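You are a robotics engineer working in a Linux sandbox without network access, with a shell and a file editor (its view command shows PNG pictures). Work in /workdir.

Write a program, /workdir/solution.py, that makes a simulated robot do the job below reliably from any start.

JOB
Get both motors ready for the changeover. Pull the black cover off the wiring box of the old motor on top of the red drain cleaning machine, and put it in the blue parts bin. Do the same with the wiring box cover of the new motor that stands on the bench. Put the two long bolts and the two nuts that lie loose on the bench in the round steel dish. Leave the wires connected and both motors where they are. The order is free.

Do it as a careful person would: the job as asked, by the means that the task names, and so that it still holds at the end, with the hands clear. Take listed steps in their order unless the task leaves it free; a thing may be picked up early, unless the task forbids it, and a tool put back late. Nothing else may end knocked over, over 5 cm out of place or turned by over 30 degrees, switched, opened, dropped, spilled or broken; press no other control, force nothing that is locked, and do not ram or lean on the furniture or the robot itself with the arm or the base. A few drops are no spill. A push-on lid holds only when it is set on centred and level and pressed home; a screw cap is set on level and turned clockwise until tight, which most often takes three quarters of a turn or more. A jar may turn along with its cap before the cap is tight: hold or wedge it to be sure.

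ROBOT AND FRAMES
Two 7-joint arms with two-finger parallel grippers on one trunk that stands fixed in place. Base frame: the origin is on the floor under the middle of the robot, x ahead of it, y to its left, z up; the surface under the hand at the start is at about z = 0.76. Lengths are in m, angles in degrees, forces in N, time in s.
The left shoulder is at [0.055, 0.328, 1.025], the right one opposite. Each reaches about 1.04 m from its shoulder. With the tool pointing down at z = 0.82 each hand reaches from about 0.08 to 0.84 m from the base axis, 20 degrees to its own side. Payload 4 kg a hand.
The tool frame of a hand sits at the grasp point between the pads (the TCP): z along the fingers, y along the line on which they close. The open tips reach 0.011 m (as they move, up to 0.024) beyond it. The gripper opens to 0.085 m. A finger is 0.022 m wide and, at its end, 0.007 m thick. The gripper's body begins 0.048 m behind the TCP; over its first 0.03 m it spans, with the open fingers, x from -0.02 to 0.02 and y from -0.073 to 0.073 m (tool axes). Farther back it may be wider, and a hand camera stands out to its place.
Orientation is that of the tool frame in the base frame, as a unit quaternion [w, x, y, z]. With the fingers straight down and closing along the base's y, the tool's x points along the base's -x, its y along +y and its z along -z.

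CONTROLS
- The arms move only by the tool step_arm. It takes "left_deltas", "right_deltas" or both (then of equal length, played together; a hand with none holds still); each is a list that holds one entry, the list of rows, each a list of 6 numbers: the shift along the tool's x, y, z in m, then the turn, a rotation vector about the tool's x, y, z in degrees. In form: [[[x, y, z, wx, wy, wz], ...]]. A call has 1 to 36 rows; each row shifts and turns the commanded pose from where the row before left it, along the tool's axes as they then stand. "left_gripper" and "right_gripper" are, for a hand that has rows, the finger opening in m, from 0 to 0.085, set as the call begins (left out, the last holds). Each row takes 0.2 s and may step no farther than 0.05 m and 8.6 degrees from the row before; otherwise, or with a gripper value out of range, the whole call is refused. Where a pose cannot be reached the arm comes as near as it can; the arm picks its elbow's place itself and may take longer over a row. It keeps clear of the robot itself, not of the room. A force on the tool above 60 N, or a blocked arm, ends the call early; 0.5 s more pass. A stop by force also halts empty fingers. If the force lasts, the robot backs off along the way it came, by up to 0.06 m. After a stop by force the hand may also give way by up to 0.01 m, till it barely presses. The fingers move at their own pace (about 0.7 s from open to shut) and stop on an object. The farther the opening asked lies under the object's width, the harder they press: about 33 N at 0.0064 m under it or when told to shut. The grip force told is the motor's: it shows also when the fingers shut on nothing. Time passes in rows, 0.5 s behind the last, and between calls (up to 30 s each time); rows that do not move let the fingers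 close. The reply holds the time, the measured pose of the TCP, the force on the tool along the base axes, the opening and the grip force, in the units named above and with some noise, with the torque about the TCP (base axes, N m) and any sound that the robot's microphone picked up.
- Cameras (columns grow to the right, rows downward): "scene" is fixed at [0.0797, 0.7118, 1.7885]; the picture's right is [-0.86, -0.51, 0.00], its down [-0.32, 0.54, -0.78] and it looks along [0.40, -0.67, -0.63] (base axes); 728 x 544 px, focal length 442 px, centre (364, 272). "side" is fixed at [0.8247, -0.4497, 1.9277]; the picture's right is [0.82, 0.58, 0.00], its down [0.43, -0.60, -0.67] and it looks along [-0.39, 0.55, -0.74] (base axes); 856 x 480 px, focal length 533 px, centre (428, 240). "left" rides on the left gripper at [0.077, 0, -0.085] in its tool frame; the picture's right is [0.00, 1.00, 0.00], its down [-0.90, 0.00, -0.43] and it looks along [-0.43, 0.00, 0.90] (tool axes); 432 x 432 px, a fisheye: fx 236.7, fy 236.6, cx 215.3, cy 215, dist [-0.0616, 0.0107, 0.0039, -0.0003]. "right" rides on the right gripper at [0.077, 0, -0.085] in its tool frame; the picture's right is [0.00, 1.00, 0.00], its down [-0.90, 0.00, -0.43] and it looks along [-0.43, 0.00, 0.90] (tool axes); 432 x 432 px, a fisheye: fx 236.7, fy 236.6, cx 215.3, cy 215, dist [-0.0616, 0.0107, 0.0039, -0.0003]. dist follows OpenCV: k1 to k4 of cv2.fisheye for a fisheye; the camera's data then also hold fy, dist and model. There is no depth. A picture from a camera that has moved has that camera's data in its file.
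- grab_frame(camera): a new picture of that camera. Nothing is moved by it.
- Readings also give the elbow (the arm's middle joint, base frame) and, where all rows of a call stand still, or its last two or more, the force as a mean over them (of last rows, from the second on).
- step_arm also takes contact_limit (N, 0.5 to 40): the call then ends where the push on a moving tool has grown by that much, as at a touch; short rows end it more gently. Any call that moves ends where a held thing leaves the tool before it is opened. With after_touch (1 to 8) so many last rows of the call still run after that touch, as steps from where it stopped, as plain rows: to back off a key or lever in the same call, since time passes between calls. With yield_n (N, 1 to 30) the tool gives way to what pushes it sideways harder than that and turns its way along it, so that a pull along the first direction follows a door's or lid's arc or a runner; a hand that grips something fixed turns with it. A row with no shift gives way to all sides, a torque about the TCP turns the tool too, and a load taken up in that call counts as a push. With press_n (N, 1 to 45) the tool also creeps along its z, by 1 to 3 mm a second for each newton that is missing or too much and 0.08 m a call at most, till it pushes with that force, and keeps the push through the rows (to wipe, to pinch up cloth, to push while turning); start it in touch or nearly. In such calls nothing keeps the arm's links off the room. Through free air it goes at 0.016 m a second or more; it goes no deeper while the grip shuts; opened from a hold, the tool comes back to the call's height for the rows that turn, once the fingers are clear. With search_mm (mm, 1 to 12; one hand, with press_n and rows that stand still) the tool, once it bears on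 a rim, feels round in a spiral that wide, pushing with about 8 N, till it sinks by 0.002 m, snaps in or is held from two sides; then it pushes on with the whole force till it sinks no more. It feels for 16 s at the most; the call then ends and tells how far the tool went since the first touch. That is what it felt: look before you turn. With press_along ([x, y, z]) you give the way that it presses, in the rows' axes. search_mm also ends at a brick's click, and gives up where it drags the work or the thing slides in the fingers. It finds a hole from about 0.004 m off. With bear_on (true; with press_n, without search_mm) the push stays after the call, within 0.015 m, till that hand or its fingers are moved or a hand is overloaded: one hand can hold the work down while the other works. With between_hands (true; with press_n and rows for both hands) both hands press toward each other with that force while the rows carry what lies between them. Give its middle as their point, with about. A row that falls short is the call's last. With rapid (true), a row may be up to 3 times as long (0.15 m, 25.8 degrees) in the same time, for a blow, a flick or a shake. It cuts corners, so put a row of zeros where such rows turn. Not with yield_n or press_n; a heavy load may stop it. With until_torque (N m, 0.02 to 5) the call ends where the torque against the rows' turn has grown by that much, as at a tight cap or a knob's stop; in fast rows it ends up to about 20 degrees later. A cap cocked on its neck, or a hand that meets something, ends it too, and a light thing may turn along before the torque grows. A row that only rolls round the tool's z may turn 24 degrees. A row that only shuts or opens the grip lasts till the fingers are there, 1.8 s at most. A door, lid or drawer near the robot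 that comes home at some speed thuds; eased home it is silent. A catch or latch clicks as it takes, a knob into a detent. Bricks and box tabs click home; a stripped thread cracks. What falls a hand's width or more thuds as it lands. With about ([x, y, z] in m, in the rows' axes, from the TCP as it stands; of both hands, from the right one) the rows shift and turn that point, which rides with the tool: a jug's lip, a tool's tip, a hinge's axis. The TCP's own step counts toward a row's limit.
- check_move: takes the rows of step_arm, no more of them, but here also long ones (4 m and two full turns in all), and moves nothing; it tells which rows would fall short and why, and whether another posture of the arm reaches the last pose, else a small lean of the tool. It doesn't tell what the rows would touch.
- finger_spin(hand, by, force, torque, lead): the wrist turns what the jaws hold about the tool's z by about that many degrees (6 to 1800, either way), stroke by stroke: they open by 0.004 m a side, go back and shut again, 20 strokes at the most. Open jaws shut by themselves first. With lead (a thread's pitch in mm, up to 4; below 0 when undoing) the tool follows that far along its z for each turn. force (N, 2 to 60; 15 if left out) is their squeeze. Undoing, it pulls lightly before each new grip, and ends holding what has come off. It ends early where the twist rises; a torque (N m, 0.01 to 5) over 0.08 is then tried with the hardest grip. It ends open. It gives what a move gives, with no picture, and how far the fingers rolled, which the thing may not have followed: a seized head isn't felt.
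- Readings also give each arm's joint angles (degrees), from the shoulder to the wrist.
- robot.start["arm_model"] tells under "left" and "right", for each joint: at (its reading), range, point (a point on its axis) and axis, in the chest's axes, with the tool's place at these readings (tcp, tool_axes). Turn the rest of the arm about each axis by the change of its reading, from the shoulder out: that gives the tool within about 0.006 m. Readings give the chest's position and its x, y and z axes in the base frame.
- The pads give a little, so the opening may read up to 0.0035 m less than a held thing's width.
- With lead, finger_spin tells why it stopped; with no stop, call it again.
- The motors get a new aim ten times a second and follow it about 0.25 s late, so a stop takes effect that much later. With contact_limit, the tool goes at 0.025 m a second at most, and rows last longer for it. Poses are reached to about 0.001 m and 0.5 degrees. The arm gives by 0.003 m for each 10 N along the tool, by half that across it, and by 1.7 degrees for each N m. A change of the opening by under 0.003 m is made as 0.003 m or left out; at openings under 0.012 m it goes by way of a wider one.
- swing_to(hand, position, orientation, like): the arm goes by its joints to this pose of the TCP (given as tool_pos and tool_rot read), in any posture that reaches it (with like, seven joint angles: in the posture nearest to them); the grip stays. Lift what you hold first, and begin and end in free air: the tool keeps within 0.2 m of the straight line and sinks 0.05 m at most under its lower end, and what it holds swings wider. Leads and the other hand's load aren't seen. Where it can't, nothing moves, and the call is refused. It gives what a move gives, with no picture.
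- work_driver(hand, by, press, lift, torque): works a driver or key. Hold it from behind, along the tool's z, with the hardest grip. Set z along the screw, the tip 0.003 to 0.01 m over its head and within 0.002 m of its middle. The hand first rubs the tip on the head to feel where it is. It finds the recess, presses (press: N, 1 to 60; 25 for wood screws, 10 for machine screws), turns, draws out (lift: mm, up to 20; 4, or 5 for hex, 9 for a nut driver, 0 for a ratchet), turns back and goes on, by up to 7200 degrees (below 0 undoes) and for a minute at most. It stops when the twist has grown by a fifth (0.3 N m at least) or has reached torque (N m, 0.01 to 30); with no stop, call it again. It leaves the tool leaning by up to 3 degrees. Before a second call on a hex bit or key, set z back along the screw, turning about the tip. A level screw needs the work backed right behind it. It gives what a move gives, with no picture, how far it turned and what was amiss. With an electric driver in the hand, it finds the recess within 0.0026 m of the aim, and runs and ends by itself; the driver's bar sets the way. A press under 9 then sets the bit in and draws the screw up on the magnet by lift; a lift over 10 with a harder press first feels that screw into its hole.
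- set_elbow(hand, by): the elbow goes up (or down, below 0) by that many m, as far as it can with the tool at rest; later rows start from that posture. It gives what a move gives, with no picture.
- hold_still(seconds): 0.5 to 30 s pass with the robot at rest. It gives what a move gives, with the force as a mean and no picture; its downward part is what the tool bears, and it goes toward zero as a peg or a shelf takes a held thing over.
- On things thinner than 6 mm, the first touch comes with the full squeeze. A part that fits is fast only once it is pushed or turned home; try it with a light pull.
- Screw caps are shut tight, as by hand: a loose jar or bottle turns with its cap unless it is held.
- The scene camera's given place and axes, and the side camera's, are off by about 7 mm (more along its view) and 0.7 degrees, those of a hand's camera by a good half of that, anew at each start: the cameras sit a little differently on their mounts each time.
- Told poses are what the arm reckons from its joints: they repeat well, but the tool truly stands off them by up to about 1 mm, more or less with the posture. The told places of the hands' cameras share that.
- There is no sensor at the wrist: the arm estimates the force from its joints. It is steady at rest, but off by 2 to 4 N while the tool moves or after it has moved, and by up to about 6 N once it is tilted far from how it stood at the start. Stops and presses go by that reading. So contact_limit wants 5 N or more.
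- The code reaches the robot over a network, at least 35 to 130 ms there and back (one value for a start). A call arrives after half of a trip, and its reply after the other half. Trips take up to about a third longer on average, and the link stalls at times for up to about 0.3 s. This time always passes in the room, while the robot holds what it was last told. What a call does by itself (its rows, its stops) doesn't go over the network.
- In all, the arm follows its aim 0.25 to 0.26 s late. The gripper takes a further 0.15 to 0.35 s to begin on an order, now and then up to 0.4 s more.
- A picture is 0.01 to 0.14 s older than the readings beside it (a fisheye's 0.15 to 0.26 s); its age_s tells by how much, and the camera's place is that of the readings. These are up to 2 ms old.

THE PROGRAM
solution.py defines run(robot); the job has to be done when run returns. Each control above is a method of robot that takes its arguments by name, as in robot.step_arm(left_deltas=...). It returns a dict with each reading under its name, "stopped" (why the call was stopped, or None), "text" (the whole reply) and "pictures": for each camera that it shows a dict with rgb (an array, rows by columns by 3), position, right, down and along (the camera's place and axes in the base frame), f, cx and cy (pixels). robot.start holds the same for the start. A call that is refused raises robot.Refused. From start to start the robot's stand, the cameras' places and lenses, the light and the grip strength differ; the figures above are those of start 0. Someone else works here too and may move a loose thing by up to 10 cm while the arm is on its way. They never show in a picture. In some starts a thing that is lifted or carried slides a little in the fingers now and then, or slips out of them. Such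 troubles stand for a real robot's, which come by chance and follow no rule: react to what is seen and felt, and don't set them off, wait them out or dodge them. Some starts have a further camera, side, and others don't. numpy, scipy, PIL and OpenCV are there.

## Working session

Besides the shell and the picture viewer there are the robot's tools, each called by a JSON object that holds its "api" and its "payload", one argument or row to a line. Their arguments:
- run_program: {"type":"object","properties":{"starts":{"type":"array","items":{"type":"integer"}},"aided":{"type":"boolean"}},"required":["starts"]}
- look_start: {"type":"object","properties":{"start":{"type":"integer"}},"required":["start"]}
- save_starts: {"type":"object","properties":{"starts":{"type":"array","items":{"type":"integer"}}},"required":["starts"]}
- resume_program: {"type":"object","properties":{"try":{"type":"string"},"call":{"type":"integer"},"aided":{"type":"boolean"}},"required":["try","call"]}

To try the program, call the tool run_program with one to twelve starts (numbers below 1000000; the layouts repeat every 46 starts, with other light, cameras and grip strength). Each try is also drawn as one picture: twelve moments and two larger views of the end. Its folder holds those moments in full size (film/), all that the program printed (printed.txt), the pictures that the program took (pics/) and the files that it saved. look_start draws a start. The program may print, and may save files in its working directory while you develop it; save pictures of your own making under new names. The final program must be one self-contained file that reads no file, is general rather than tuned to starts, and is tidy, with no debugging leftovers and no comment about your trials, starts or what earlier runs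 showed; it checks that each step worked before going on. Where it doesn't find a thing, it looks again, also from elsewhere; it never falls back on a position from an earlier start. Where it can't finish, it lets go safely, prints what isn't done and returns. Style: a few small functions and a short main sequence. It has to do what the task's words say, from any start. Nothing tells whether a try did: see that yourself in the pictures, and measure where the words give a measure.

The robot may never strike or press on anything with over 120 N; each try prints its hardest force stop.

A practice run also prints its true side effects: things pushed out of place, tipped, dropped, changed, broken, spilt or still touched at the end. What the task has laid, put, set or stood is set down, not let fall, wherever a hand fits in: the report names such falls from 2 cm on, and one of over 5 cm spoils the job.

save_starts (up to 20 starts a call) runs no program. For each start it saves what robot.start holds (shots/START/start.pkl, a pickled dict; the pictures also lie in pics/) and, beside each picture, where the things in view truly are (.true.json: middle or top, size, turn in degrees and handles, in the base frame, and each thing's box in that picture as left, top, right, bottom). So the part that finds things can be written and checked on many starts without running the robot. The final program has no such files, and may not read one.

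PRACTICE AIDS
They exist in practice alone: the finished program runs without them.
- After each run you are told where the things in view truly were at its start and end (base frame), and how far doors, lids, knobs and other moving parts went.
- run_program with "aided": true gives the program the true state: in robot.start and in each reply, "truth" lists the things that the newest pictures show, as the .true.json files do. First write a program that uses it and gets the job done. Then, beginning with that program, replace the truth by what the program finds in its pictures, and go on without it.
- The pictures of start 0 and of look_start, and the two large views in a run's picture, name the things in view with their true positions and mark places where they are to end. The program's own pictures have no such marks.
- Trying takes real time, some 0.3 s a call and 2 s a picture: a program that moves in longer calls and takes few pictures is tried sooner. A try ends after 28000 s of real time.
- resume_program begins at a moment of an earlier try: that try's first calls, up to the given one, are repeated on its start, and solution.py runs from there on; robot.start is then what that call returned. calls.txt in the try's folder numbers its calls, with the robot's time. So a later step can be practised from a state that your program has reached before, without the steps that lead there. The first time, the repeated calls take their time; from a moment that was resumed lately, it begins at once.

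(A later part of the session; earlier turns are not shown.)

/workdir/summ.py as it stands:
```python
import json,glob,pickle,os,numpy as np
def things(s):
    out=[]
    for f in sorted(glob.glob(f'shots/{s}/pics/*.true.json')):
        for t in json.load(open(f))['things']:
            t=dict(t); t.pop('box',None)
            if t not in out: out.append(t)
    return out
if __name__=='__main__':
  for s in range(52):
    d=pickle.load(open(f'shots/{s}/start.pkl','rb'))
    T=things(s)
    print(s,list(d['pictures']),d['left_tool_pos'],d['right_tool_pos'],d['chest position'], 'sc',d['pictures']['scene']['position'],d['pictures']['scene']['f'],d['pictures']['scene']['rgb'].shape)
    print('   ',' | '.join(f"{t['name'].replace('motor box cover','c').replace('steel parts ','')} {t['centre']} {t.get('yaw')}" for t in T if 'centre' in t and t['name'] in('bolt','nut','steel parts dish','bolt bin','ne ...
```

```bash
cd /workdir; cat dev/act.py
```

```text
FINDERS = {"machine": find_machine, "bin": find_bin, "dish": find_dish, "motor": find_motor}


# ---------------------------------------------------------------- moving

CLEAR = 0.26  # the height over the bench at which the hand passes over all but the machine
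HOVER = 0.06  # the height over a pose from which the hand goes straight down to it


class Trouble(Exception):
    """A step that did not work out."""


def aim(pos, along, camera_side):
    """The tool pose with the fingers along one direction and the camera toward another."""
    z = unit(along)
    x = unit(camera_side - z * (z @ camera_side))
    return Pose(np.array(pos, float), np.column_stack([x, np.cross(z, x), z]))


def downward(pos, heading, lean=0):
    """Fingers down, camera toward the heading; a lean tips the wrist away from the camera's side."""
    side = turn(Z, heading) @ X
    return aim(pos, side * np.tan(np.radians(lean)) - Z, side)


def at_height(pose, height):
    return Pose(np.array([*pose.pos[:2], BENCH + height]), pose.rot)


def resting(pose, points, height):
    """The pose raised or lowered so that the lowest of the points that ride with it is at a height."""
    return shifted(pose, (BENCH + height - carried(pose, points)[:, 2].min()) * Z)


def way(start, goals, wrist, step, swing):
    """Poses in small steps through the goals, rolling the way that the last joint has room for."""
    poses = [start]
    for goal in goals:
        pos, rot = poses[-1]
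        change = Rotation.from_matrix(rot.T @ goal.rot).as_quat()
        roll = np.degrees(2 * np.arctan2(change[2], change[3]))
        roll = min(roll + np.array([-720, -360, 0, 360, 720]), key=lambda r: abs(r) / 4 + abs(wrist + r))
        lean = Rotation.from_matrix(rot.T @ goal.rot @ turn(Z, -roll)).as_rotvec(degrees=True)
        count = int(max(np.linalg.norm(goal.pos - pos) / step, np.hypot(roll, np.linalg.norm(lean)) / swing)) + 1
        poses += [Pose(pos + t * (goal.pos - pos), rot @ turn(lean, t) @ turn(Z, t * roll))
                  for t in np.arange(1, count + 1) / count]
        wrist += roll
    return poses


def rows_of(poses):
    changes = (compose(inverse(a), b) for a, b in zip(poses, poses[1:]))
    return [[*pos.tolist(), *Rotation.from_matrix(rot).as_rotvec(degrees=True).tolist()] for pos, rot in changes]


def filled(*boxes):
    """Points that fill boxes closely enough to find a thin wall in them."""
    grids = ([np.linspace(a, b, int((b - a) / 0.009) + 2) for a, b in zip(*box)] for box in boxes)
    return np.concatenate([np.stack(np.meshgrid(*axes), -1).reshape(-1, 3) for axes in grids])


def tips(width):
    return filled(*hand_blocks(width)[:2])


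class Hand:
    """One arm with its gripper and camera; every move is checked."""

    def __init__(self, robot, side):
        self.robot, self.side, self.readings = robot, side, dict(robot.start)
        self.asked, self.cover, self.offsets = OPEN, None, []

    def call(self, control, **arguments):
        try:
            self.readings.update(control(**arguments))
        except self.robot.Refused as refusal:
            raise Trouble(f"refused: {refusal}") from None
        return self.readings["stopped"]

    def read(self, name):
        return self.readings[f"{self.side}_{name}"]

    @property
    def pose(self):
        w, x, y, z = self.read("tool_rot")
        return Pose(np.array(self.read("tool_pos")), Rotation.from_quat([x, y, z, w]).as_matrix())

    @property
    def holding(self):
        return self.read("width") > self.asked + 0.004

    def points(self, width):
        """Points that fill the hand and the cover that it holds."""
        held = [] if self.cover is None else [carried(self.cover, filled(*BOXES["cover"]))]
        return np.concatenate([filled(*hand_blocks(width)), *held])

    def way(self, goals, step=0.04, swing=8):
        return way(self.pose, goals, self.read("joint angles")[6], step, swing)

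    def reaches(self, *goals):
        rows = rows_of(self.way(goals, 0.2, 45))
        return "every row is in reach" in self.robot.check_move(**{f"{self.side}_deltas": [rows]})["text"]

    def play(self, rows, **options):
        for first in range(0, len(rows), 36):
            if self.call(self.robot.step_arm, **{f"{self.side}_deltas": [rows[first:first + 36]]}, **options):
                break
        return self.readings["stopped"]

    def go(self, *goals, step=0.04, within=0.006):
        stopped = self.play(rows_of(self.way(goals, step)))
        miss = np.linalg.norm(self.pose.pos - goals[-1].pos)
        if stopped or miss > within or angle_between(self.pose.rot, goals[-1].rot) > 500 * within:
            raise Trouble(stopped or "a move fell short")

    def feel(self, goal, force=6):
        """Goes slowly till something holds it up; tells how far it is from the goal."""
        self.play(rows_of(self.way([goal], 0.005)), contact_limit=force)
        return np.linalg.norm(self.pose.pos - goal.pos)

    def grip(self, width):
        self.asked = width
        self.play([[0] * 6] * 4, **{f"{self.side}_gripper": width})

    def release(self):
        self.grip(min(OPEN, self.read("width") + 0.008))
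        self.cover = None

    def look(self):
        self.call(self.robot.hold_still, seconds=0.5)
        self.call(self.robot.grab_frame, camera=self.side)
        seen = self.readings["pictures"][self.side], self.pose, self.read("width")
        if len(self.offsets) < 7 and self.asked == OPEN and self.pose.pos[2] > BENCH + CLEAR:
            self.offsets.append(camera_offset(View(*seen, np.zeros(3))))
        return View(*seen, np.median(self.offsets, 0), self.cover)

    def swing(self, goal, like):
        x, y, z, w = Rotation.from_matrix(goal.rot).as_quat().tolist()
        self.call(self.robot.swing_to, hand=self.side, position=goal.pos.tolist(), orientation=[w, x, y, z], like=like)


HEADINGS = range(-135, 91, 45)
PARKED = downward([0.33, -0.55, 1.15], 180)
HOME = downward([0.37, 0.3, 1.13], 0)
READY = downward([0.4, 0.12, 1.13], -30)
ACROSS = [62, 22, 62, 88, -20, 85, 25]  # joint angles when ready, from which the left arm reaches far to the right


def rise(hand):
    if hand.pose.pos[2] < BENCH + CLEAR - 0.01:
        hand.go(at_height(hand.pose, CLEAR), within=0.03)


def travel(hand, goal):
    rise(hand)
    hand.go(at_height(goal, max(CLEAR, goal.pos[2] - BENCH)), goal)


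def go_home(hand):
    any(tried("rising", rise, hand) for _ in range(2))
    hand.go(HOME, within=0.1)
    any(tried("going home", hand.swing, shifted(READY, up * Z), ACROSS) for up in (0, 0.12, 0.2))


def hover(hand, goal, obstacles, gap=HOVER):
    """Goes to just over a pose, keeping as low as the things on the way allow."""
    points, over = hand.points(hand.read("width")), goal.pos[2] - BENCH + gap
    for height in np.arange(over, CLEAR, 0.04):
        route = [at_height(hand.pose, height), at_height(goal, height)]
        level = way(route[0], route[1:], hand.read("joint angles")[6], 0.03, 15)
        if hand.pose.pos[2] < BENCH + height + 0.05 and min(room(carried(at, points), obstacles) for at in level) > 0.012:
            return hand.go(*route, at_height(goal, over))
    return travel(hand, at_height(goal, over))


def best_pose(hand, options, width, obstacles, wanted_room):
    """Of the poses that are in reach and clear, the best for room, uprightness and ease of the wrist."""
    points = hand.points(width)

    def cost(pose):
        cramped = max(0, wanted_room - room(carried(pose, points), obstacles))
        ease = pose.rot[0, 0] / 2 - pose.rot[1, 0] / 4 - angle_between(hand.pose.rot, pose.rot) / 400
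        return 150 * cramped + 4 * np.hypot(*pose.rot[:2, 2]) - ease

    solid = [thing for thing in obstacles if thing.kind in FINDERS]
    for pose in sorted((pose for pose in options if room(carried(pose, points), solid) > 0), key=cost)[:12]:
        if hand.reaches(at_height(pose, hand.pose.pos[2] - BENCH), shifted(pose, HOVER * Z), pose):
            return pose
    raise Trouble("the hand cannot get there")


def slide_clear(hand, things, kind, pose):
    """Ends a try at a thing that has no room round it, by sliding it toward the open bench under the finger tips."""
    low, high = np.array(BOXES[kind][0])
    body, top = carried(pose, filled((low, high))), carried(pose, block(low, high, 3)[2::3] * [0.7, 0.7, 1])
    ways = [by for by in 0.07 * turn(Z, np.arange(0, 360, 15))[..., 0] if by[0] > min(0, things["motor"].x - pose.pos[0])]
    by = max(ways, key=lambda by: sum(room(body + share * by, things.values()) for share in (0.3, 0.6, 1))
             - 8 * abs(by @ pose.rot[:, 2]))
    options = [resting(downward(point, heading, lean), tips(0), point[2] - BENCH)
               for point in top for heading in HEADINGS for lean in (0, 20, -20, 40)]
    touch = best_pose(hand, options, 0, things.values(), 0.03)
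    hand.grip(0)
    hover(hand, touch, things.values())
    hand.feel(resting(touch, tips(0), 0.001))
    hand.play(rows_of(hand.way([hand.pose] * 4 + [shifted(hand.pose, by)], 0.005)),
              press_n=9, press_along=(-Z @ hand.pose.rot).tolist())
    raise Trouble("it had to be slid clear first")


def tried(name, step, *arguments):
    """What a step gives, or True; None if it did not work out."""
    try:
        return step(*arguments) or True
    except Trouble as trouble:
        print(f"{name}: {trouble}")
        return None


def persist(hand, name, step, *arguments):
    """Tries a step up to three times, going home in between; tells whether it worked out."""
    for attempt in range(3):
        if attempt:
            tried(name, go_home, hand)
        if tried(name, step, hand, *arguments):
            return True
    return False


def let_go(hand, things):
    """Ends with the hand open and raised; what it still holds is first set down on a clear spot."""
    if hand.holding:
        rise(hand)
        spots = [downward([x, y, BENCH + 0.02], -90) for x in (0.38, 0.44, 0.5) for y in np.arange(-0.15, 0.2, 0.05)]
        spot = best_pose(hand, spots, hand.read("width"), things.values(), 0.06)
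        hover(hand, spot, things.values())
        hand.feel(at_height(spot, 0))
        hand.release()
    hand.cover = None
    rise(hand)
    hand.grip(OPEN)


def deliver(hand, things, name, put, *arguments):
    """Keeps at putting the held thing in its place for as long as it is held; tells whether it got there."""
    done = False
    for attempt in range(4):
        if attempt and hand.holding and not done:
            tried(name, go_home, hand)
        done = done or hand.holding and tried(name, put, hand, things, *arguments)
    tried(name, let_go, hand, things)
    return done


# ---------------------------------------------------------------- looking round

MACHINE_LOOKOUTS = [aim(pos, along, Y) for pos, along in (([0.43, 0.2, 1.17], [1, 0.2, -0.7]),
                                                          ([0.44, 0.27, 1.27], [1, 0, -0.5]),
                                                          ([0.42, 0.08, 1.2], [1, 0.1, -0.7]))]


def lookout_at(x, y):
    return downward([x, y, BENCH + 0.29], -90, 25)


def bench_lookouts(things):
    """Poses that overlook the bench in front of the machine."""
    return [lookout_at(things["machine"].x - ahead, things["machine"].y + aside) for ahead, aside in
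            ((0.29, -0.02), (0.29, -0.3), (0.29, 0.17), (0.21, 0.1), (0.21, -0.14), (0.36, -0.2), (0.36, 0.06))]


def views(hand, lookouts):
    for lookout in lookouts:
        travel(hand, lookout)
        yield hand.look()


def first(name, sightings):
    for sighting in filter(None, sightings):
        return sighting
    raise Trouble(f"no {name} is to be seen")


def apart(a, b):
    return np.hypot(a.x - b.x, a.y - b.y)


def spot(view, things, kind):
    """Notes where a thing is, if the view shows it."""
    thing = FINDERS[kind](view, things.values())
    if thing:
        things[kind] = thing
    return thing


def search(hand, things, kind):
    """Looks for a thing from one lookout after the other, the most promising first."""
    lookouts = MACHINE_LOOKOUTS if kind == "machine" else bench_lookouts(things)
    if kind in things and kind != "machine":
        lookouts.sort(key=lambda at: np.linalg.norm(carried(at, 0.1 * X)[:2] - things[kind][1:3]))
    return first(kind, (spot(view, things, kind) for view in views(hand, lookouts)))


def surveys(hand, things, lookouts, kinds=("bin", "dish", "motor")):
    """Views from lookouts; each also renews the places of the things on the bench."""
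    for view in views(hand, lookouts):
        for kind in kinds:
            spot(view, things, kind)
        yield view


def look_round(hand, things):
    search(hand, things, "machine")
    go_home(hand)
    list(surveys(hand, things, bench_lookouts(things)[2::-1]))
    for kind in set(FINDERS) - set(things):
        search(hand, things, kind)


# ---------------------------------------------------------------- bolts and nuts

OVER_DISH = 0.039  # the height over the dish's floor at which a part is carried in
Grip = namedtuple("Grip", "opening width headings shift")
GRIPS = {"nut": [Grip(0.036, 0.013, range(0, 360, 45), 0.005)],
         "bolt": [Grip(0.036, 0.013, (0, 180), 0.012), Grip(OPEN, 0.058, (90, 270), 0.005)]}
DISH_SPOTS = {"nut": [(0.028, 0), (-0.028, 0)], "bolt": [(0, 0.022), (0, -0.022)]}


def loose_parts(hand, things, failures):
    """The parts in sight from the first lookout that shows any, leaving out those that failed three times."""
    for view in surveys(hand, things, bench_lookouts(things)):
        parts = [(sum(apart(part, failed) < 0.015 for failed in failures), part.kind == "bolt", part)
                 for part in find_parts(view, things.values())]
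        if parts and min(parts)[0] < 3:
            return [part for *_, part in sorted(parts)]
    return []


def grasp_for(hand, things, part, others):
    """A grip and a pose for it: across the part or, where no finger fits beside a bolt, on its two ends."""
    for grip in GRIPS[part.kind]:
        options = [downward(carried(placed(part), 0.005 * Z + turn(Z, heading) @ X * shift), part.yaw + heading, lean)
                   for shift in (0, grip.shift, -grip.shift) for heading in grip.headings for lean in (0, 15, -15, 30, -30)]
        options = [resting(shifted(pose, (0.006 - tip_reach(grip.width)) * pose.rot[:, 2]), tips(grip.width), 0.0015)
                   for pose in options]
        if grasp := tried(part.kind, best_pose, hand, options, grip.opening + 0.004, [*things.values(), *others], 0.02):
            return grip, grasp
    return slide_clear(hand, things, part.kind, placed(part))


def pick_part(hand, things, part, others):
    """Grips a part after checking from close by where it lies now; tells what it is and where it lay."""
    for _ in range(4):
        hover(hand, grasp_for(hand, things, part, others)[1], things.values())
        seen = sorted(find_parts(hand.look(), things.values()), key=lambda found: apart(found, part))
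        if not seen:
            raise Trouble("it is no longer there")
        before, part = part, seen[0]
        others = [other for other in others + seen if apart(other, part) > 0.015]
        if apart(before, part) < 0.012:
            break
    grip, grasp = grasp_for(hand, things, part, others)
    hand.grip(grip.opening)
    hover(hand, grasp, things.values())
    hand.go(shifted(grasp, 0.02 * Z))
    if hand.feel(grasp) > 0.003:
        raise Trouble("the fingers met something over it")
    hand.grip(0)
    if abs(hand.read("width") - grip.width) > 0.008:
        hand.release()
        raise Trouble("the fingers missed it")
    return part.kind, (np.array([part.x, part.y, BENCH + 0.005]) - hand.pose.pos) @ hand.pose.rot * [1, 0, 1]


def put_part(hand, things, middle, place):
    """Sets the held part, whose middle is given in the tool frame, down on a spot in the dish."""
    lean, fingers = np.degrees(np.arcsin(hand.pose.rot[2, 0])), tips(hand.read("width"))
    for _ in range(4):
        dish = things["dish"]
        options = [resting(downward([dish.x, dish.y, 0], heading, lean), fingers, DISH_FLOOR) for heading in HEADINGS]
        over = best_pose(hand, options, 0.03, [thing for thing in things.values() if thing != dish], 0.05)
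        level = np.column_stack([unit(np.cross(over.rot[:, 1], -Z)), over.rot[:, 1]])
        hover(hand, shifted(over, level @ [-0.025, 0]), things.values(), OVER_DISH)
        if apart(spot(hand.look(), things, "dish") or search(hand, things, "dish"), dish) < 0.012:
            break
    place = [*things["dish"][1:3], 0] + level @ place - over.rot @ middle
    goal = resting(Pose(place, over.rot), fingers, DISH_FLOOR)
    hover(hand, goal, things.values(), OVER_DISH)
    if not 0.003 < hand.feel(shifted(goal, -0.008 * Z)) < 0.029 or not hand.holding:
        raise Trouble("the dish's floor was not felt")
    hand.release()
    hand.go(shifted(goal, HOVER * Z))


def stow_parts(hand, things, counts):
    """Takes loose parts to the dish till none is to be seen, and counts those that got there."""
    failures = []
    while len(failures) < 12 and (parts := loose_parts(hand, things, failures)):
        kind, middle = tried(parts[0].kind, pick_part, hand, things, parts[0], parts[1:]) or (parts[0].kind, None)
        place = DISH_SPOTS[kind][counts[kind] % 2] if hand.read("width") < 0.03 else (0, 0)
        if deliver(hand, things, kind, put_part, middle, place):
            counts[kind] += 1
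        else:
            failures.append(parts[0])


# ---------------------------------------------------------------- covers

COVER_GRIP = 0.07
OFF_FACE = 0.002  # how far the TCP stays off a gripped cover's face
Mount = namedtuple("Mount", "holder cover end slants away")
MOUNTS = {"old": Mount("machine", COVER_ON_MACHINE, 1, (12, 20, 5, 28), [[-0.1, 0, 0.02]]),
          "new": Mount("motor", COVER_ON_MOTOR, -1, (38, 44, 50, 30), [[0, 0.06, 0.14], [0.16, 0.15, 0.16]])}


def off_bench(grasp):
    return max(grasp, resting(grasp, tips(2 * COVER_HALF[1]), 0.0005), key=lambda pose: pose.pos[2])


def cover_grasp(cover, end, slant, place=0.036):
    """The pads on the cover's long sides, at a place toward one end, to which the fingers slant."""
    along, out = end * cover.rot[:, 0], cover.rot[:, 2]
    return off_bench(aim(cover.pos + place * along + OFF_FACE * out, along * np.tan(np.radians(slant)) - out, along))


def short_of(grasp, gap=0.028, aside=0):
    return shifted(grasp, grasp.rot @ [0, aside, -gap])


def take_cover(hand, cover, grasp, vantage, spread):
    """Fits the cover from close by, grips it and draws it straight off; tells whether it was there at all."""
    hold, vantage = compose(inverse(cover), grasp), compose(inverse(cover), vantage)
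    hold.pos[2] = OFF_FACE
    for scale in (1, 0.3):
        hand.go(compose(cover, vantage))
        view = hand.look()
        cover, mark = fit_cover(view, cover, np.multiply(spread, scale))
        grasp = off_bench(compose(cover, hold))
    if mark < 0.2:
        raise Trouble("no cover is to be seen there")
    if not is_plain(view, cover):
        return False
    for aside in (0, 0.0025, -0.0025):
        hand.go(short_of(grasp, aside=aside))
        if hand.feel(shifted(grasp, aside * grasp.rot[:, 1])) < 0.003:
            hand.grip(COVER_GRIP)
            break
    held, drawn = compose(inverse(hand.pose), cover), shifted(hand.pose, 0.02 * cover.rot[:, 2])
    if hand.holding and hand.read("width") > 0.077 and any(hand.feel(drawn, 35) < 0.008 for _ in range(2)):
        hand.cover = held
        return True
    hand.grip(OPEN)
    hand.go(drawn)
    raise Trouble("the cover did not come off")


def pull_cover(hand, things, name, opened):
    """Pulls a cover off its box, and notes that the box is open."""
    mount = MOUNTS[name]
    cover = compose(placed(search(hand, things, mount.holder)), mount.cover)
    for slant in mount.slants:
        grasp = cover_grasp(cover, mount.end, slant)
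        vantage = shifted(short_of(grasp, 0.05), -0.048 * mount.end * cover.rot[:, 0])
        entry = shifted(vantage, mount.away[0])
        if hand.reaches(entry, vantage, shifted(short_of(grasp), 0.015 * cover.rot[:, 2]), grasp):
            break
    else:
        raise Trouble("the cover is out of reach")
    hand.go(entry)
    try:
        take_cover(hand, cover, grasp, vantage, [0.02, 0.02, 0.02, 1, 2, 1])
        opened.add(name)
    finally:
        hand.go(*(shifted(hand.pose, by) for by in mount.away), step=0.03, within=0.02)


def pick_cover(hand, things):
    """Picks up a cover from where it fell."""
    lookouts = bench_lookouts(things)
    for _ in range(2):
        cover = first("cover", (find_cover(view, things.values()) for view in surveys(hand, things, lookouts, ["bin"])))
        lookouts.insert(0, lookout_at(min(cover.pos[0], things["machine"].x - 0.21), cover.pos[1] + 0.1))
    options = [cover_grasp(cover, end, slant, place)
               for place in (0.036, 0, -0.045) for end in (1, -1) for slant in (6, 18, 30, 42)]
    grasp = tried("cover", best_pose, hand, options, OPEN, things.values(), 0.01) or slide_clear(hand, things, "cover", cover)
    travel(hand, short_of(grasp, 0.06))
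    take_cover(hand, cover, grasp, short_of(grasp, 0.06), [0.01, 0.01, 0.015, 10, 10, 5])


def cover_place(hand, bin_):
    """The pose that lays the held cover as flat on the bin's floor as the walls allow."""
    points = hand.points(OPEN)
    heading = max(bin_.yaw + 90, bin_.yaw - 90, key=lambda h: turn(Z, h)[:, 0] @ hand.pose.rot[:, 0])
    options = []
    for lean in range(-10, 50, 3):
        pose = resting(downward([bin_.x, bin_.y, BENCH], heading, lean), points, BIN_FLOOR)
        pose = shifted(pose, (pose.pos - carried(pose, hand.cover.pos)) * [1, 1, 0])
        options += [shifted(pose, aside * turn(Z, heading)[:, 0]) for aside in np.arange(-0.02, 0.021, 0.002)]
    best = min(options, key=lambda pose: carried(pose, hand.cover.pos)[2]
               + 5 * max(0, 0.007 - room(carried(pose, points), [bin_])))
    note("place", carried(best, hand.cover.pos)[2] - BENCH, room(carried(best, points), [bin_]), np.degrees(np.arcsin(best.rot[2, 0])))
    return best


def put_cover(hand, things):
    """Lays the held cover in the bin and checks that it is there."""
    heading = np.copysign(90, hand.pose.rot[1, 0])
    for _ in range(4):
        before = things["bin"]
        lookout = downward([before.x, before.y - heading / 1000, BENCH + 0.22], heading, 20)
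        travel(hand, lookout)
        view = hand.look()
        fit_cover(view, compose(hand.pose, hand.cover), [0.02, 0.002, 0.005, 1, 10, 1])  # DEV
        if apart(spot(view, things, "bin") or tried("bin", search, hand, things, "bin") or before, before) < 0.012:
            break
    goal = cover_place(hand, things["bin"])
    hand.go(at_height(goal, 0.2), shifted(goal, 0.135 * Z))
    if hand.feel(goal) > 0.04 or not hand.holding:
        raise Trouble("the cover did not get to the bin's floor")
    face = carried(compose(hand.pose, hand.cover), block(-COVER_HALF / 2, COVER_HALF / 2, 4))
    hand.release()
    hand.go(at_height(goal, 0.2), lookout)
    view, before = hand.look(), things["bin"]
    if apart(spot(view, things, "bin") or before, before) > 0.03 or sample(view.blue, view.pixels(face)).mean() > 0.4:
        raise Trouble("the cover is not to be seen in the bin")


def stow_cover(hand, things, name):
    """Gets a cover into the bin, from its box or else from where it fell; tells whether that worked."""
    opened = set()
    for _ in range(5):
        tried(name, go_home, hand)
        if opened:
            tried(name, pick_cover, hand, things)
        else:
            tried(name, pull_cover, hand, things, name, opened)
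        if deliver(hand, things, name, put_cover):
            return True
    return False


def run(robot):
    tried("right arm", Hand(robot, "right").go, PARKED)
    hand, things, counts, covers = Hand(robot, "left"), {}, {"bolt": 0, "nut": 0}, []
    if persist(hand, "looking round", look_round, things):
        persist(hand, "parts", stow_parts, things, counts)
        covers = [name for name in MOUNTS if stow_cover(hand, things, name)]
    tried("left arm", travel, hand, HOME)
    undone = [f"{2 - count} {kind}(s)" for kind, count in counts.items() if count < 2]
    undone += [f"the {name} motor's cover" for name in MOUNTS if name not in covers]
    print("Not known to be put away: " + ", ".join(undone) if undone else "All is put away.")
```

```bash
cd /workdir; cat dev/x7.py; cat dev/hook.py; cat dev/lg.py; cat dev/show.py; ls runs | tail -20
```

```text
def where(hand):
    hand.call(hand.robot.grab_frame, camera="scene")
    return [(t["name"], t["centre"], t.get("yaw")) for t in hand.readings.get("truth") or [] if t["name"] in ("bolt", "nut")]

def misplace(hand, things, kind, at, tangent, rng, done):
    keep = GRIPS["bolt"]; GRIPS["bolt"] = keep[1:]
    parts = [p for p in loose_parts(hand, things, []) if p.kind == kind and all(np.hypot(p.x - x, p.y - y) > 0.03 for x, y in done)]
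    try: k, middle = pick_part(hand, things, parts[0], parts[1:])
    finally: GRIPS["bolt"] = keep
    options = [resting(downward([*at, 0], tangent + h, lean), tips(hand.read("width")), 0.002) for h in (90, -90) for lean in (0,)]
    goal = max(options, key=lambda p: p.rot[0, 0] - p.rot[1, 0] / 2)
    goal = shifted(goal, -(goal.rot @ middle) * [1, 1, 0])
    travel(hand, shifted(goal, 0.06 * Z)); miss = hand.feel(goal); hand.release(); hand.go(shifted(hand.pose, 0.06 * Z)); let_go(hand, things)
    done.append(at); print("PLACED", kind, np.round(at, 3), round(miss, 3))

def run(robot):
    tried("right arm", Hand(robot, "right").go, PARKED)
    hand, things = Hand(robot, "left"), {}
    look_round(hand, things)
    rng = np.random.default_rng(int(abs(robot.start["pictures"]["left"]["rgb"].sum())))
    d, b, done = things["dish"], things["bin"], []
    angles = rng.permutation([-50, 20, 85, 150]) + rng.uniform(-12, 12)
    for kind, a in zip(["bolt", "nut", "bolt", "nut"], angles):
        r = rng.uniform(0.069, 0.074)
        tried("misplace", misplace, hand, things, kind, (d.x + r * np.cos(np.radians(a)), d.y + r * np.sin(np.radians(a))), a + 90, rng, done)
        let_go(hand, things)
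    print(d, where(hand))
    counts = {"bolt": 0, "nut": 0}
    persist(hand, "parts", stow_parts, things, counts); print(counts)


import pickle, sys, time
np.set_printoptions(precision=4, suppress=True, linewidth=200)
LOG = open("log.txt", "w")
TRUTH = {}
def note(*a):
    print("   ", *a, file=LOG, flush=True)
def who(d=2):
    f = sys._getframe(d); out = []
    while f and f.f_code.co_name != "run":
        out.append(f.f_code.co_name); f = f.f_back
    return "<".join(n for n in out if n[0] not in "_<")
_look, _call, _print = Hand.look, Hand.call, print
COUNT = [0]
def print(*a, **k):
    if "file" not in k: _print("PRINT", *a, file=LOG, flush=True)
    _print(*a, **k)
def _look2(self):
    v = _look(self); COUNT[0] += 1
    d = dict(v.cam); d["readings"] = {k: x for k, x in self.readings.items() if k not in ("pictures", "text", "arm_model")}
    d["who"], d["mount"], d["held"] = who(), np.median(self.offsets, 0), None if self.cover is None else tuple(self.cover)
    pickle.dump(d, open(f"p{COUNT[0]:03d}.pkl", "wb"))
    TRUTH["now"] = self.readings.get("truth") or []
    note(f"LOOK p{COUNT[0]:03d}", d["who"], "|", "; ".join(f"{t['name'].replace('motor box ','').replace('steel parts ','')} {t['centre']} {t.get('yaw')}/{t.get('tilt')}" for t in TRUTH["now"] if "centre" in t and t["name"] in ("bolt", "nut", "steel parts dish", "bolt bin", "new motor box cover", "old motor box cover", "new motor")))
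    return v
def _call2(self, control, **a):
    r = _call(self, control, **a)
    if a.get("camera") is None and a.get("seconds") is None:
        snd = [x for x in self.readings["text"].split("\n") if "sound" in x]
        _print(self.readings["clock"], who(), np.array(self.read("tool_pos")), "w", self.read("width"), self.read("grasp_force"), "F", self.read("wrist_force"), "q", np.round(self.read("joint angles")).astype(int), r or "", *snd, file=LOG, flush=True)
    return r
Hand.look, Hand.call = _look2, _call2
_fp = find_parts
def find_parts(view, others):
    r = _fp(view, others); note("parts", [(p.kind, round(p.x, 4), round(p.y, 4), round(p.yaw)) for p in r]); return r
import sys,re
# usage: lg.py run [from-time [to-time]] ; compact log view
d=sys.argv[1]; t0=float(sys.argv[2]) if len(sys.argv)>2 else 0; t1=float(sys.argv[3]) if len(sys.argv)>3 else 1e9
import glob
d=glob.glob(f'runs/{d}*')[0]
t=0; last={}
for l in open(d+'/log.txt'):
    l=l.rstrip(); m=re.match(r'([\d.]+) ',l)
    if m: t=float(m.group(1))
    if 'LOOK' in l:
        head,_,rest=l.partition('|'); items=[x.strip() for x in rest.split(';') if x.strip()]
        new=[x for x in items if x not in last]; last.update({x:1 for x in items})
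        l=head+'| '+'; '.join(new)
    l=l.replace('play<','').replace('np.float64','').replace('; the commanded pose is now the measured one','').replace(' (left hand)','').replace('the force on the tool changed by as much as was asked','TOUCH')
    if t0<=t<=t1: print(l[:220])
import sys,pickle,cv2,numpy as np
def load(f): return pickle.load(open(f,'rb'))
def sheet(ims,out,cols=3,size=None):
    if size: ims=[cv2.resize(i,(size,int(size*i.shape[0]/i.shape[1])),interpolation=cv2.INTER_CUBIC) for i in ims]
    H=max(i.shape[0] for i in ims); W=max(i.shape[1] for i in ims)
    rows=-(-len(ims)//cols); S=np.zeros((rows*H,cols*W,3),np.uint8)
    for k,i in enumerate(ims):
        if i.ndim==2: i=np.dstack([i]*3)
        S[k//cols*H:k//cols*H+i.shape[0],k%cols*W:k%cols*W+i.shape[1]]=i
    cv2.imwrite(out,S[:,:,::-1])
def gam(i,g=0.6): return (255*(i/255.)**g).astype(np.uint8)
if __name__=='__main__':
    d=sys.argv[1]; cols=int(sys.argv[2]); size=int(sys.argv[3])
    sheet([gam(load(f'{d}/{n}.pkl')['rgb'],0.7) for n in sys.argv[4:]],'v/a.png',cols,size)
024_start23
025_start23
025_start24
025_start25
025_start26
025_start27
025_start28
026_start15
026_start22
026_start23
027_start15
027_start23
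027_start26
027_start27
028_start27
029_start27
030_start27
031_start15
031_start26
031_start27
```

```bash
cd /workdir; python3 dev/lg.py 031_start27 | grep -n -E "PRINT|slide|LOOK|parts" | cut -c1-230 | head -90
```

```text
3:    LOOK p001 views<first<search<look_round | bolt [0.43, 0.07, 0.769] -90.0/0; dish [0.44, -0.07, 0.777] -90.0/0; bolt [0.51, 0.08, 0.769] -90.0/0; nut [0.58, 0.04, 0.764] -90.0/0; nut [0.57, -0.05, 0.764] -90.0/0; old 
8:    LOOK p002 views<surveys<look_round | 
12:    LOOK p003 views<surveys<look_round | new motor [0.512, -0.279, 0.838] -90.0/0
16:    LOOK p004 views<surveys<look_round | 
20:29.5 go<travel<views<surveys<loose_parts<misplace<tried [0.4981 0.1404 1.0505] w 0.0852 0.0 F [-1.4, -1.5, -0.6] q [  6  20  -2  87 -25  71  90]
21:    LOOK p005 views<surveys<loose_parts<misplace<tried | 
31:    parts [('nut', (0.582), (0.0391), -138), ('nut', (0.5736), (-0.0509), 74), ('bolt', (0.5118), (0.0785), 92), ('bolt', (0.4322), (0.0673), -88)]
33:    LOOK p006 pick_part<misplace<tried | 
46:    parts [('bolt', (0.4303), (0.0696), -86), ('nut', (0.5802), (0.0407), 118), ('nut', (0.5713), (-0.0492), 133), ('bolt', (0.51), (0.083), 92)]
59:PRINT PLACED bolt [ 0.512 -0.053] 0.002
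61:62.7 go<travel<views<surveys<loose_parts<misplace<tried [0.4963 0.1394 1.0495] w 0.0852 0.1 F [-1.2, -0.3, -0.6] q [  2  20  -9  87 -23  70  88]
62:    LOOK p007 views<surveys<loose_parts<misplace<tried | bolt [0.513, -0.053, 0.769] -76.0/0
74:    parts [('nut', (0.5822), (0.0398), -26), ('nut', (0.5737), (-0.0505), 19), ('bolt', (0.512), (0.0789), -90), ('bolt', (0.5168), (-0.0563), 110)]
76:    LOOK p008 pick_part<misplace<tried | 
87:    parts [('nut', (0.57), (-0.0501), 92)]
100:PRINT PLACED nut [ 0.456 -0.002] 0.0
102:98.6 go<travel<views<surveys<loose_parts<misplace<tried [0.4987 0.1392 1.0498] w 0.0848 0.0 F [0.4, -0.5, -0.2] q [ 12  20   7  87 -29  73  93]
103:    LOOK p009 views<surveys<loose_parts<misplace<tried | nut [0.456, -0.002, 0.764] 168.0/0
113:    parts [('nut', (0.5817), (0.0395), 164), ('bolt', (0.512), (0.078), 90), ('bolt', (0.5167), (-0.0559), 110)]
115:    LOOK p010 pick_part<misplace<tried | 
121:    parts [('nut', (0.5808), (0.0407), -217), ('bolt', (0.5107), (0.0788), 93)]
134:PRINT PLACED bolt [ 0.385 -0.032] 0.001
136:131.3 go<travel<views<surveys<loose_parts<misplace<tried [0.4972 0.1403 1.0496] w 0.0848 0.1 F [-0.9, -0.3, -1.1] q [-13  22 -30  87 -15  68  81]
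137:    LOOK p011 views<surveys<loose_parts<misplace<tried | bolt [0.386, -0.03, 0.769] -126.0/0
147:    parts [('nut', (0.5816), (0.0395), -149), ('bolt', (0.5167), (-0.0562), -70), ('bolt', (0.3854), (-0.0342), 53)]
149:    LOOK p012 pick_part<misplace<tried | 
158:    parts [('nut', (0.5797), (0.0398), -68), ('nut', (0.4564), (0.0005), 12)]
171:PRINT PLACED nut [ 0.486 -0.131] 0.035
173:PRINT Thing(kind='dish', x=(0.44414442991579806), y=(-0.071865864676824), yaw=0.0) [('bolt', [0.513, -0.053, 0.769], -76.0), ('bolt', [0.386, -0.03, 0.769], -126.0), ('nut', [0.487, -0.131, 0.764], -112.0), ('nut', [0.45
174:164.4 go<travel<views<surveys<loose_parts<stow_parts<tried<persist [0.4981 0.1401 1.0497] w 0.0852 0.1 F [-0.8, -1.1, 0.3] q [-15  23 -34  86 -13  68  79]
175:    LOOK p013 views<surveys<loose_parts<stow_parts<tried<persist | nut [0.487, -0.131, 0.764] -112.0/0
188:    parts [('bolt', (0.5172), (-0.0559), 109)]
189:PRINT bolt: the hand cannot get there
190:171.3 go<hover<pick_part<tried<stow_parts<tried<persist [ 0.5229 -0.0551  0.8407] w 0.0852 0.1 F [0.0, -0.6, 0.2] q [ 41  50   3  67  -2  63 -57]
191:    LOOK p014 pick_part<tried<stow_parts<tried<persist | 
200:    parts []
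201:PRINT bolt: it is no longer there
202:175.0 go<rise<let_go<tried<deliver<stow_parts<tried<persist [ 0.5219 -0.054   1.0195] w 0.0852 0.1 F [-0.5, -0.5, -0.5] q [ 41  43   3  48  -2  89 -57]
203:177.1 grip<let_go<tried<deliver<stow_parts<tried<persist [ 0.5219 -0.054   1.0195] w 0.0852 0.1 F [-0.6, -0.5, -0.5] q [ 41  43   3  48  -2  89 -57]
204:180.6 go<travel<views<surveys<loose_parts<stow_parts<tried<persist [0.497  0.1404 1.0502] w 0.0852 0.1 F [-0.8, 0.4, -0.7] q [-12  22 -29  87 -15  68  81]
205:    LOOK p015 views<surveys<loose_parts<stow_parts<tried<persist | 
220:    parts [('bolt', (0.5164), (-0.0556), 108)]
221:PRINT bolt: the hand cannot get there
222:187.5 go<hover<pick_part<tried<stow_parts<tried<persist [ 0.5222 -0.0546  0.84  ] w 0.0852 0.1 F [-1.7, -1.4, -1.3] q [ 42  50   5  68  -4  62 -55]
223:    LOOK p016 pick_part<tried<stow_parts<tried<persist | 
230:    parts []
231:PRINT bolt: it is no longer there
232:190.4 go<rise<let_go<tried<deliver<stow_parts<tried<persist [ 0.5217 -0.0552  1.0205] w 0.0852 0.2 F [-0.5, -1.1, -1.7] q [ 42  43   6  48  -4  89 -56]
233:191.7 grip<let_go<tried<deliver<stow_parts<tried<persist [ 0.5218 -0.0554  1.0198] w 0.0852 0.0 F [-0.3, -1.0, -1.1] q [ 42  43   6  48  -4  89 -56]
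234:195.2 go<travel<views<surveys<loose_parts<stow_parts<tried<persist [0.4984 0.1403 1.0501] w 0.0852 0.1 F [-1.6, -0.5, -0.9] q [-10  22 -26  86 -16  68  82]
235:    LOOK p017 views<surveys<loose_parts<stow_parts<tried<persist | 
248:    parts [('bolt', (0.517), (-0.0566), 109)]
249:PRINT bolt: the hand cannot get there
250:202.2 go<hover<pick_part<tried<stow_parts<tried<persist [ 0.5205 -0.0556  0.8415] w 0.0852 0.1 F [0.0, -1.6, 0.5] q [ 43  50   7  67  -6  63 -55]
251:    LOOK p018 pick_part<tried<stow_parts<tried<persist | 
260:    parts []
261:PRINT bolt: it is no longer there
262:205.1 go<rise<let_go<tried<deliver<stow_parts<tried<persist [ 0.5195 -0.0554  1.0198] w 0.0852 0.0 F [-0.1, -1.8, -1.7] q [ 43  43   8  48  -5  90 -56]
263:206.4 grip<let_go<tried<deliver<stow_parts<tried<persist [ 0.5196 -0.0556  1.0193] w 0.0852 0.1 F [0.0, -1.8, -1.0] q [ 43  43   8  48  -5  90 -56]
264:210.0 go<travel<views<surveys<loose_parts<stow_parts<tried<persist [0.4975 0.1401 1.0516] w 0.0852 0.0 F [-1.5, -0.7, -0.4] q [ -7  21 -21  87 -18  69  84]
265:    LOOK p019 views<surveys<loose_parts<stow_parts<tried<persist | 
278:    parts [('bolt', (0.5166), (-0.0563), 109)]
279:214.3 go<travel<views<surveys<loose_parts<stow_parts<tried<persist [ 0.4982 -0.1409  1.0493] w 0.0852 0.0 F [-1.5, -1.1, -0.4] q [ 28  37 -20  61  -7  67  49]
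280:    LOOK p020 views<surveys<loose_parts<stow_parts<tried<persist | 
286:    parts [('nut', (0.4862), (-0.1306), 12), ('bolt', (0.5131), (-0.0542), -72)]
287:PRINT nut: the hand cannot get there
288:219.6 grip<slide_clear<grasp_for<pick_part<tried<stow_parts<tried<persist [ 0.4979 -0.1403  1.0491] w 0.0 34.1 F [-1.4, -1.2, -0.6] q [ 28  37 -20  61  -7  67  49]
289:226.0 go<hover<slide_clear<grasp_for<pick_part<tried<stow_parts<tried<persist [ 0.4929 -0.1353  0.8517] w 0.0 33.2 F [0.1, 0.0, -1.4] q [  57   55   25   57  -21   72 -126]
290:228.9 feel<slide_clear<grasp_for<pick_part<tried<stow_parts<tried<persist [ 0.4945 -0.1361  0.8065] w 0.0 33.3 F [0.0, -0.8, -0.2] q [  57   58   24   60  -22   66 -124] stopped in row 12: TOUCH; the commanded pose now l
291:233.4 slide_clear<grasp_for<pick_part<tried<stow_parts<tried<persist [ 0.5643 -0.1378  0.8062] w 0.0 33.9 F [-5.3, -1.1, 7.5] q [  50   65   23   42  -23   74 -123]
292:PRINT nut: it had to be slid clear first
293:236.0 go<rise<let_go<tried<deliver<stow_parts<tried<persist [ 0.5645 -0.1377  0.978 ] w 0.0 33.9 F [0.8, -0.7, -0.7] q [  43   68   23    2  -23  110 -132]
294:PRINT nut: a move fell short
295:237.0 go<rise<travel<views<surveys<loose_parts<stow_parts<tried<persist [ 0.564  -0.1368  0.9852] w 0.0 34.4 F [0.2, -0.5, -1.7] q [  43   67   26    2  -25  110 -132]
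296:PRINT parts: a move fell short
300:247.4 go<travel<views<surveys<loose_parts<stow_parts<tried<persist [0.4981 0.1407 1.0503] w 0.0 33.6 F [-0.6, -1.5, -1.7] q [ 36  22  42  89 -40  79 103]
301:    LOOK p021 views<surveys<loose_parts<stow_parts<tried<persist | 
314:    parts [('bolt', (0.5169), (-0.0564), 108), ('bolt', (0.3855), (-0.034), -127)]
315:PRINT bolt: the hand cannot get there
316:252.8 go<travel<hover<pick_part<tried<stow_parts<tried<persist [ 0.3801 -0.0323  0.8405] w 0.0 33.2 F [-0.1, -0.6, -0.4] q [ 78  44  49  97 -39  58  22]
317:    LOOK p022 pick_part<tried<stow_parts<tried<persist | 
320:    parts []
321:PRINT bolt: it is no longer there
322:255.6 go<rise<let_go<tried<deliver<stow_parts<tried<persist [ 0.3797 -0.032   1.0202] w 0.0 34.0 F [-0.9, -0.6, -3.1] q [ 82  32  58  81 -28  82  12]
323:257.9 grip<let_go<tried<deliver<stow_parts<tried<persist [ 0.3798 -0.0322  1.02  ] w 0.0852 0.0 F [-0.8, -0.5, -2.5] q [ 82  32  58  80 -28  82  12]
324:260.3 go<travel<views<surveys<loose_parts<stow_parts<tried<persist [0.4977 0.1395 1.0501] w 0.0852 0.0 F [-1.4, 0.3, -0.4] q [ 20  20  17  88 -32  74  96]
325:    LOOK p023 views<surveys<loose_parts<stow_parts<tried<persist | 
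337:    parts [('bolt', (0.5167), (-0.0563), 110), ('bolt', (0.386), (-0.0329), -127)]
338:PRINT bolt: the hand cannot get there
339:267.4 go<hover<pick_part<tried<stow_parts<tried<persist [ 0.5218 -0.055   0.8401] w 0.0852 0.1 F [-1.3, -1.9, -1.1] q [ 58  54  39  68 -33  68 -38]Exception ignored on flushing sys.stdout:
BrokenPipeError: [Errno 32] Broken pipe
```

```bash
cd /workdir; python3 dev/show.py runs/031_start27 3 500 p013 p014 p020 p022 p012 p010; cat dev/ut.py dev/b8.py | head -80
```

```text
import sys,time,json,glob,pickle; sys.path[:0]=['dev','.']
import numpy as np
from show import *
from summ import things
np.set_printoptions(precision=3,suppress=True,linewidth=170)
NOTES=[]
def use(S):
    S.note=lambda *a: NOTES.append(a)
def startview(S,st,h):
    w,x,y,z=st[h+'_tool_rot']; tool=S.Pose(np.array(st[h+'_tool_pos']),S.Rotation.from_quat([x,y,z,w]).as_matrix())
    m,sc=S.camera_offset(S.View(st['pictures'][h],tool,0.085,np.zeros(3)))
    return S.View(st['pictures'][h],tool,st[h+'_width'],m)
def truth(s,name): return [np.array(t['centre']) for t in things(s) if t['name']==name and 'centre' in t]
import cv2
def draw(v,pts,im=None,k=2,col=(255,255,0),g=0.7):
    if im is None: im=cv2.resize(gam(v.cam['rgb'],g),None,fx=k,fy=k,interpolation=cv2.INTER_CUBIC)
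    for uv in v.pixels(pts.reshape(-1,3))*k+(k-1)/2: cv2.circle(im,tuple(uv.round().astype(int)),1,col,-1)
    return im
def g8(a,k=2): return cv2.resize(np.uint8(np.clip(a,0,1)*255),None,fx=k,fy=k,interpolation=cv2.INTER_NEAREST)
def toolof(S,r,h='left'):
    w,x,y,z=r[h+'_tool_rot']; return S.Pose(np.array(r[h+'_tool_pos']),S.Rotation.from_quat([x,y,z,w]).as_matrix())
def pview(S,f,m=None,held=None):
    P=load(f); r=P['readings']; t=toolof(S,r)
    if m is None: m=S.camera_offset(S.View(P,t,0.085,np.zeros(3)))[0]
    return S.View(P,t,r['left_width'],m,held)
def on(S,x,y,yaw,P):
    s=S.placed(S.Thing('',x,y,yaw)); r=s.rot@P.rot
    return S.Pose(S.carried(s,P.pos),r)
def crop(v,im,pts,k,pad=30,size=520):
    uv=v.pixels(pts.reshape(-1,3))*k; c=(uv.min(0)+uv.max(0))/2; h=np.ptp(uv,axis=0).max()/2+pad*k/2
    M=np.array([[size/(2*h),0,-(c[0]-h)*size/(2*h)],[0,size/(2*h),-(c[1]-h)*size/(2*h)]])
    return cv2.warpAffine(im,M,(size,size),flags=cv2.INTER_AREA)
def lview(S,f):
    P=load(f); r=P['readings']; side='left'
    v=S.View(P,toolof(S,r),r['left_width'],P['mount'],P['held'] and S.Pose(*P['held'])); v.who=P['who']; v.truth=r.get('truth') or []; v.file=f
    return v
def tr(v,name): return [t for t in v.truth if t['name']==name and 'centre' in t]
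from ut import *
import see as S; use(S)
from multiprocessing import Pool
cv2.setNumThreads(1)
def known(v,f):
    st=int(f.split('start')[1].split('/')[0]); out={}
    for t in v.truth:
        if 'centre' not in t: continue
        c=t['centre']
        if t['name']=='bolt bin': out['bin']=S.Thing('bin',c[0],c[1],t['yaw']+90)
        if t['name']=='steel parts dish': out['dish']=S.Thing('dish',c[0],c[1],0)
        if t['name']=='new motor': out['motor']=S.Thing('motor',c[0]-0.094,c[1]+0.004,t['yaw']+90)
    for l in open(f[:-8]+'log.txt'):
        if 'LOOK p001' in l:
            import re
            m=re.search(r'new cover \[([-\d.]+), ([-\d.]+)',l)
            if m and 'motor' not in out: out['motor']=S.Thing('motor',float(m.group(1)),float(m.group(2)),0)
        if l.startswith('    machine'):
            x,y,a=map(float,l.split('[')[1].split(']')[0].split()); out['machine']=S.Thing('machine',x,y,a); break
    return out
def one(f):
    v=lview(S,f); K=known(v,f); out=[]
    if v.tool.rot[2,2]>-0.85: return out
    for k in sys.argv[2:]:
        NOTES.clear(); t0=time.time()
        r=getattr(S,'find_'+k)(v,[K['machine']])
        m=max([n[2] for n in NOTES],default=0)
        out.append((k,f,r,np.array(K[k][1:3]) if k in K else np.array([9,9]),m,v.eye,time.time()-t0))
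    return out
def files(pat,who):
    fs=[f for f in sorted(glob.glob(f'runs/{pat}*/p[0-9]*.pkl')) if int(f[-7:-4])>2]
    seen=set(); keep=[]
    for f in fs:
        P=load(f); r=P['readings']; key=(f[:-8],tuple(np.round(r['left_tool_pos'],2)),r['left_width']>0.08,str([t['centre'] for t in r.get('truth',[]) if t['name'] in('nut','bolt') and 'pick' in who]))
        if key not in seen and any(w in P['who'] for w in who.split()): keep.append(f); seen.add(key)
    return keep
if __name__=='__main__':
    R=sum(Pool(2).map(one,files(sys.argv[1],'survey search put_cover')),[])
    for k in sys.argv[2:]:
        E=[];miss=[]
        for kk,f,r,t,m,eye,dt in R:
            if kk!=k: continue
            if r is None:
```

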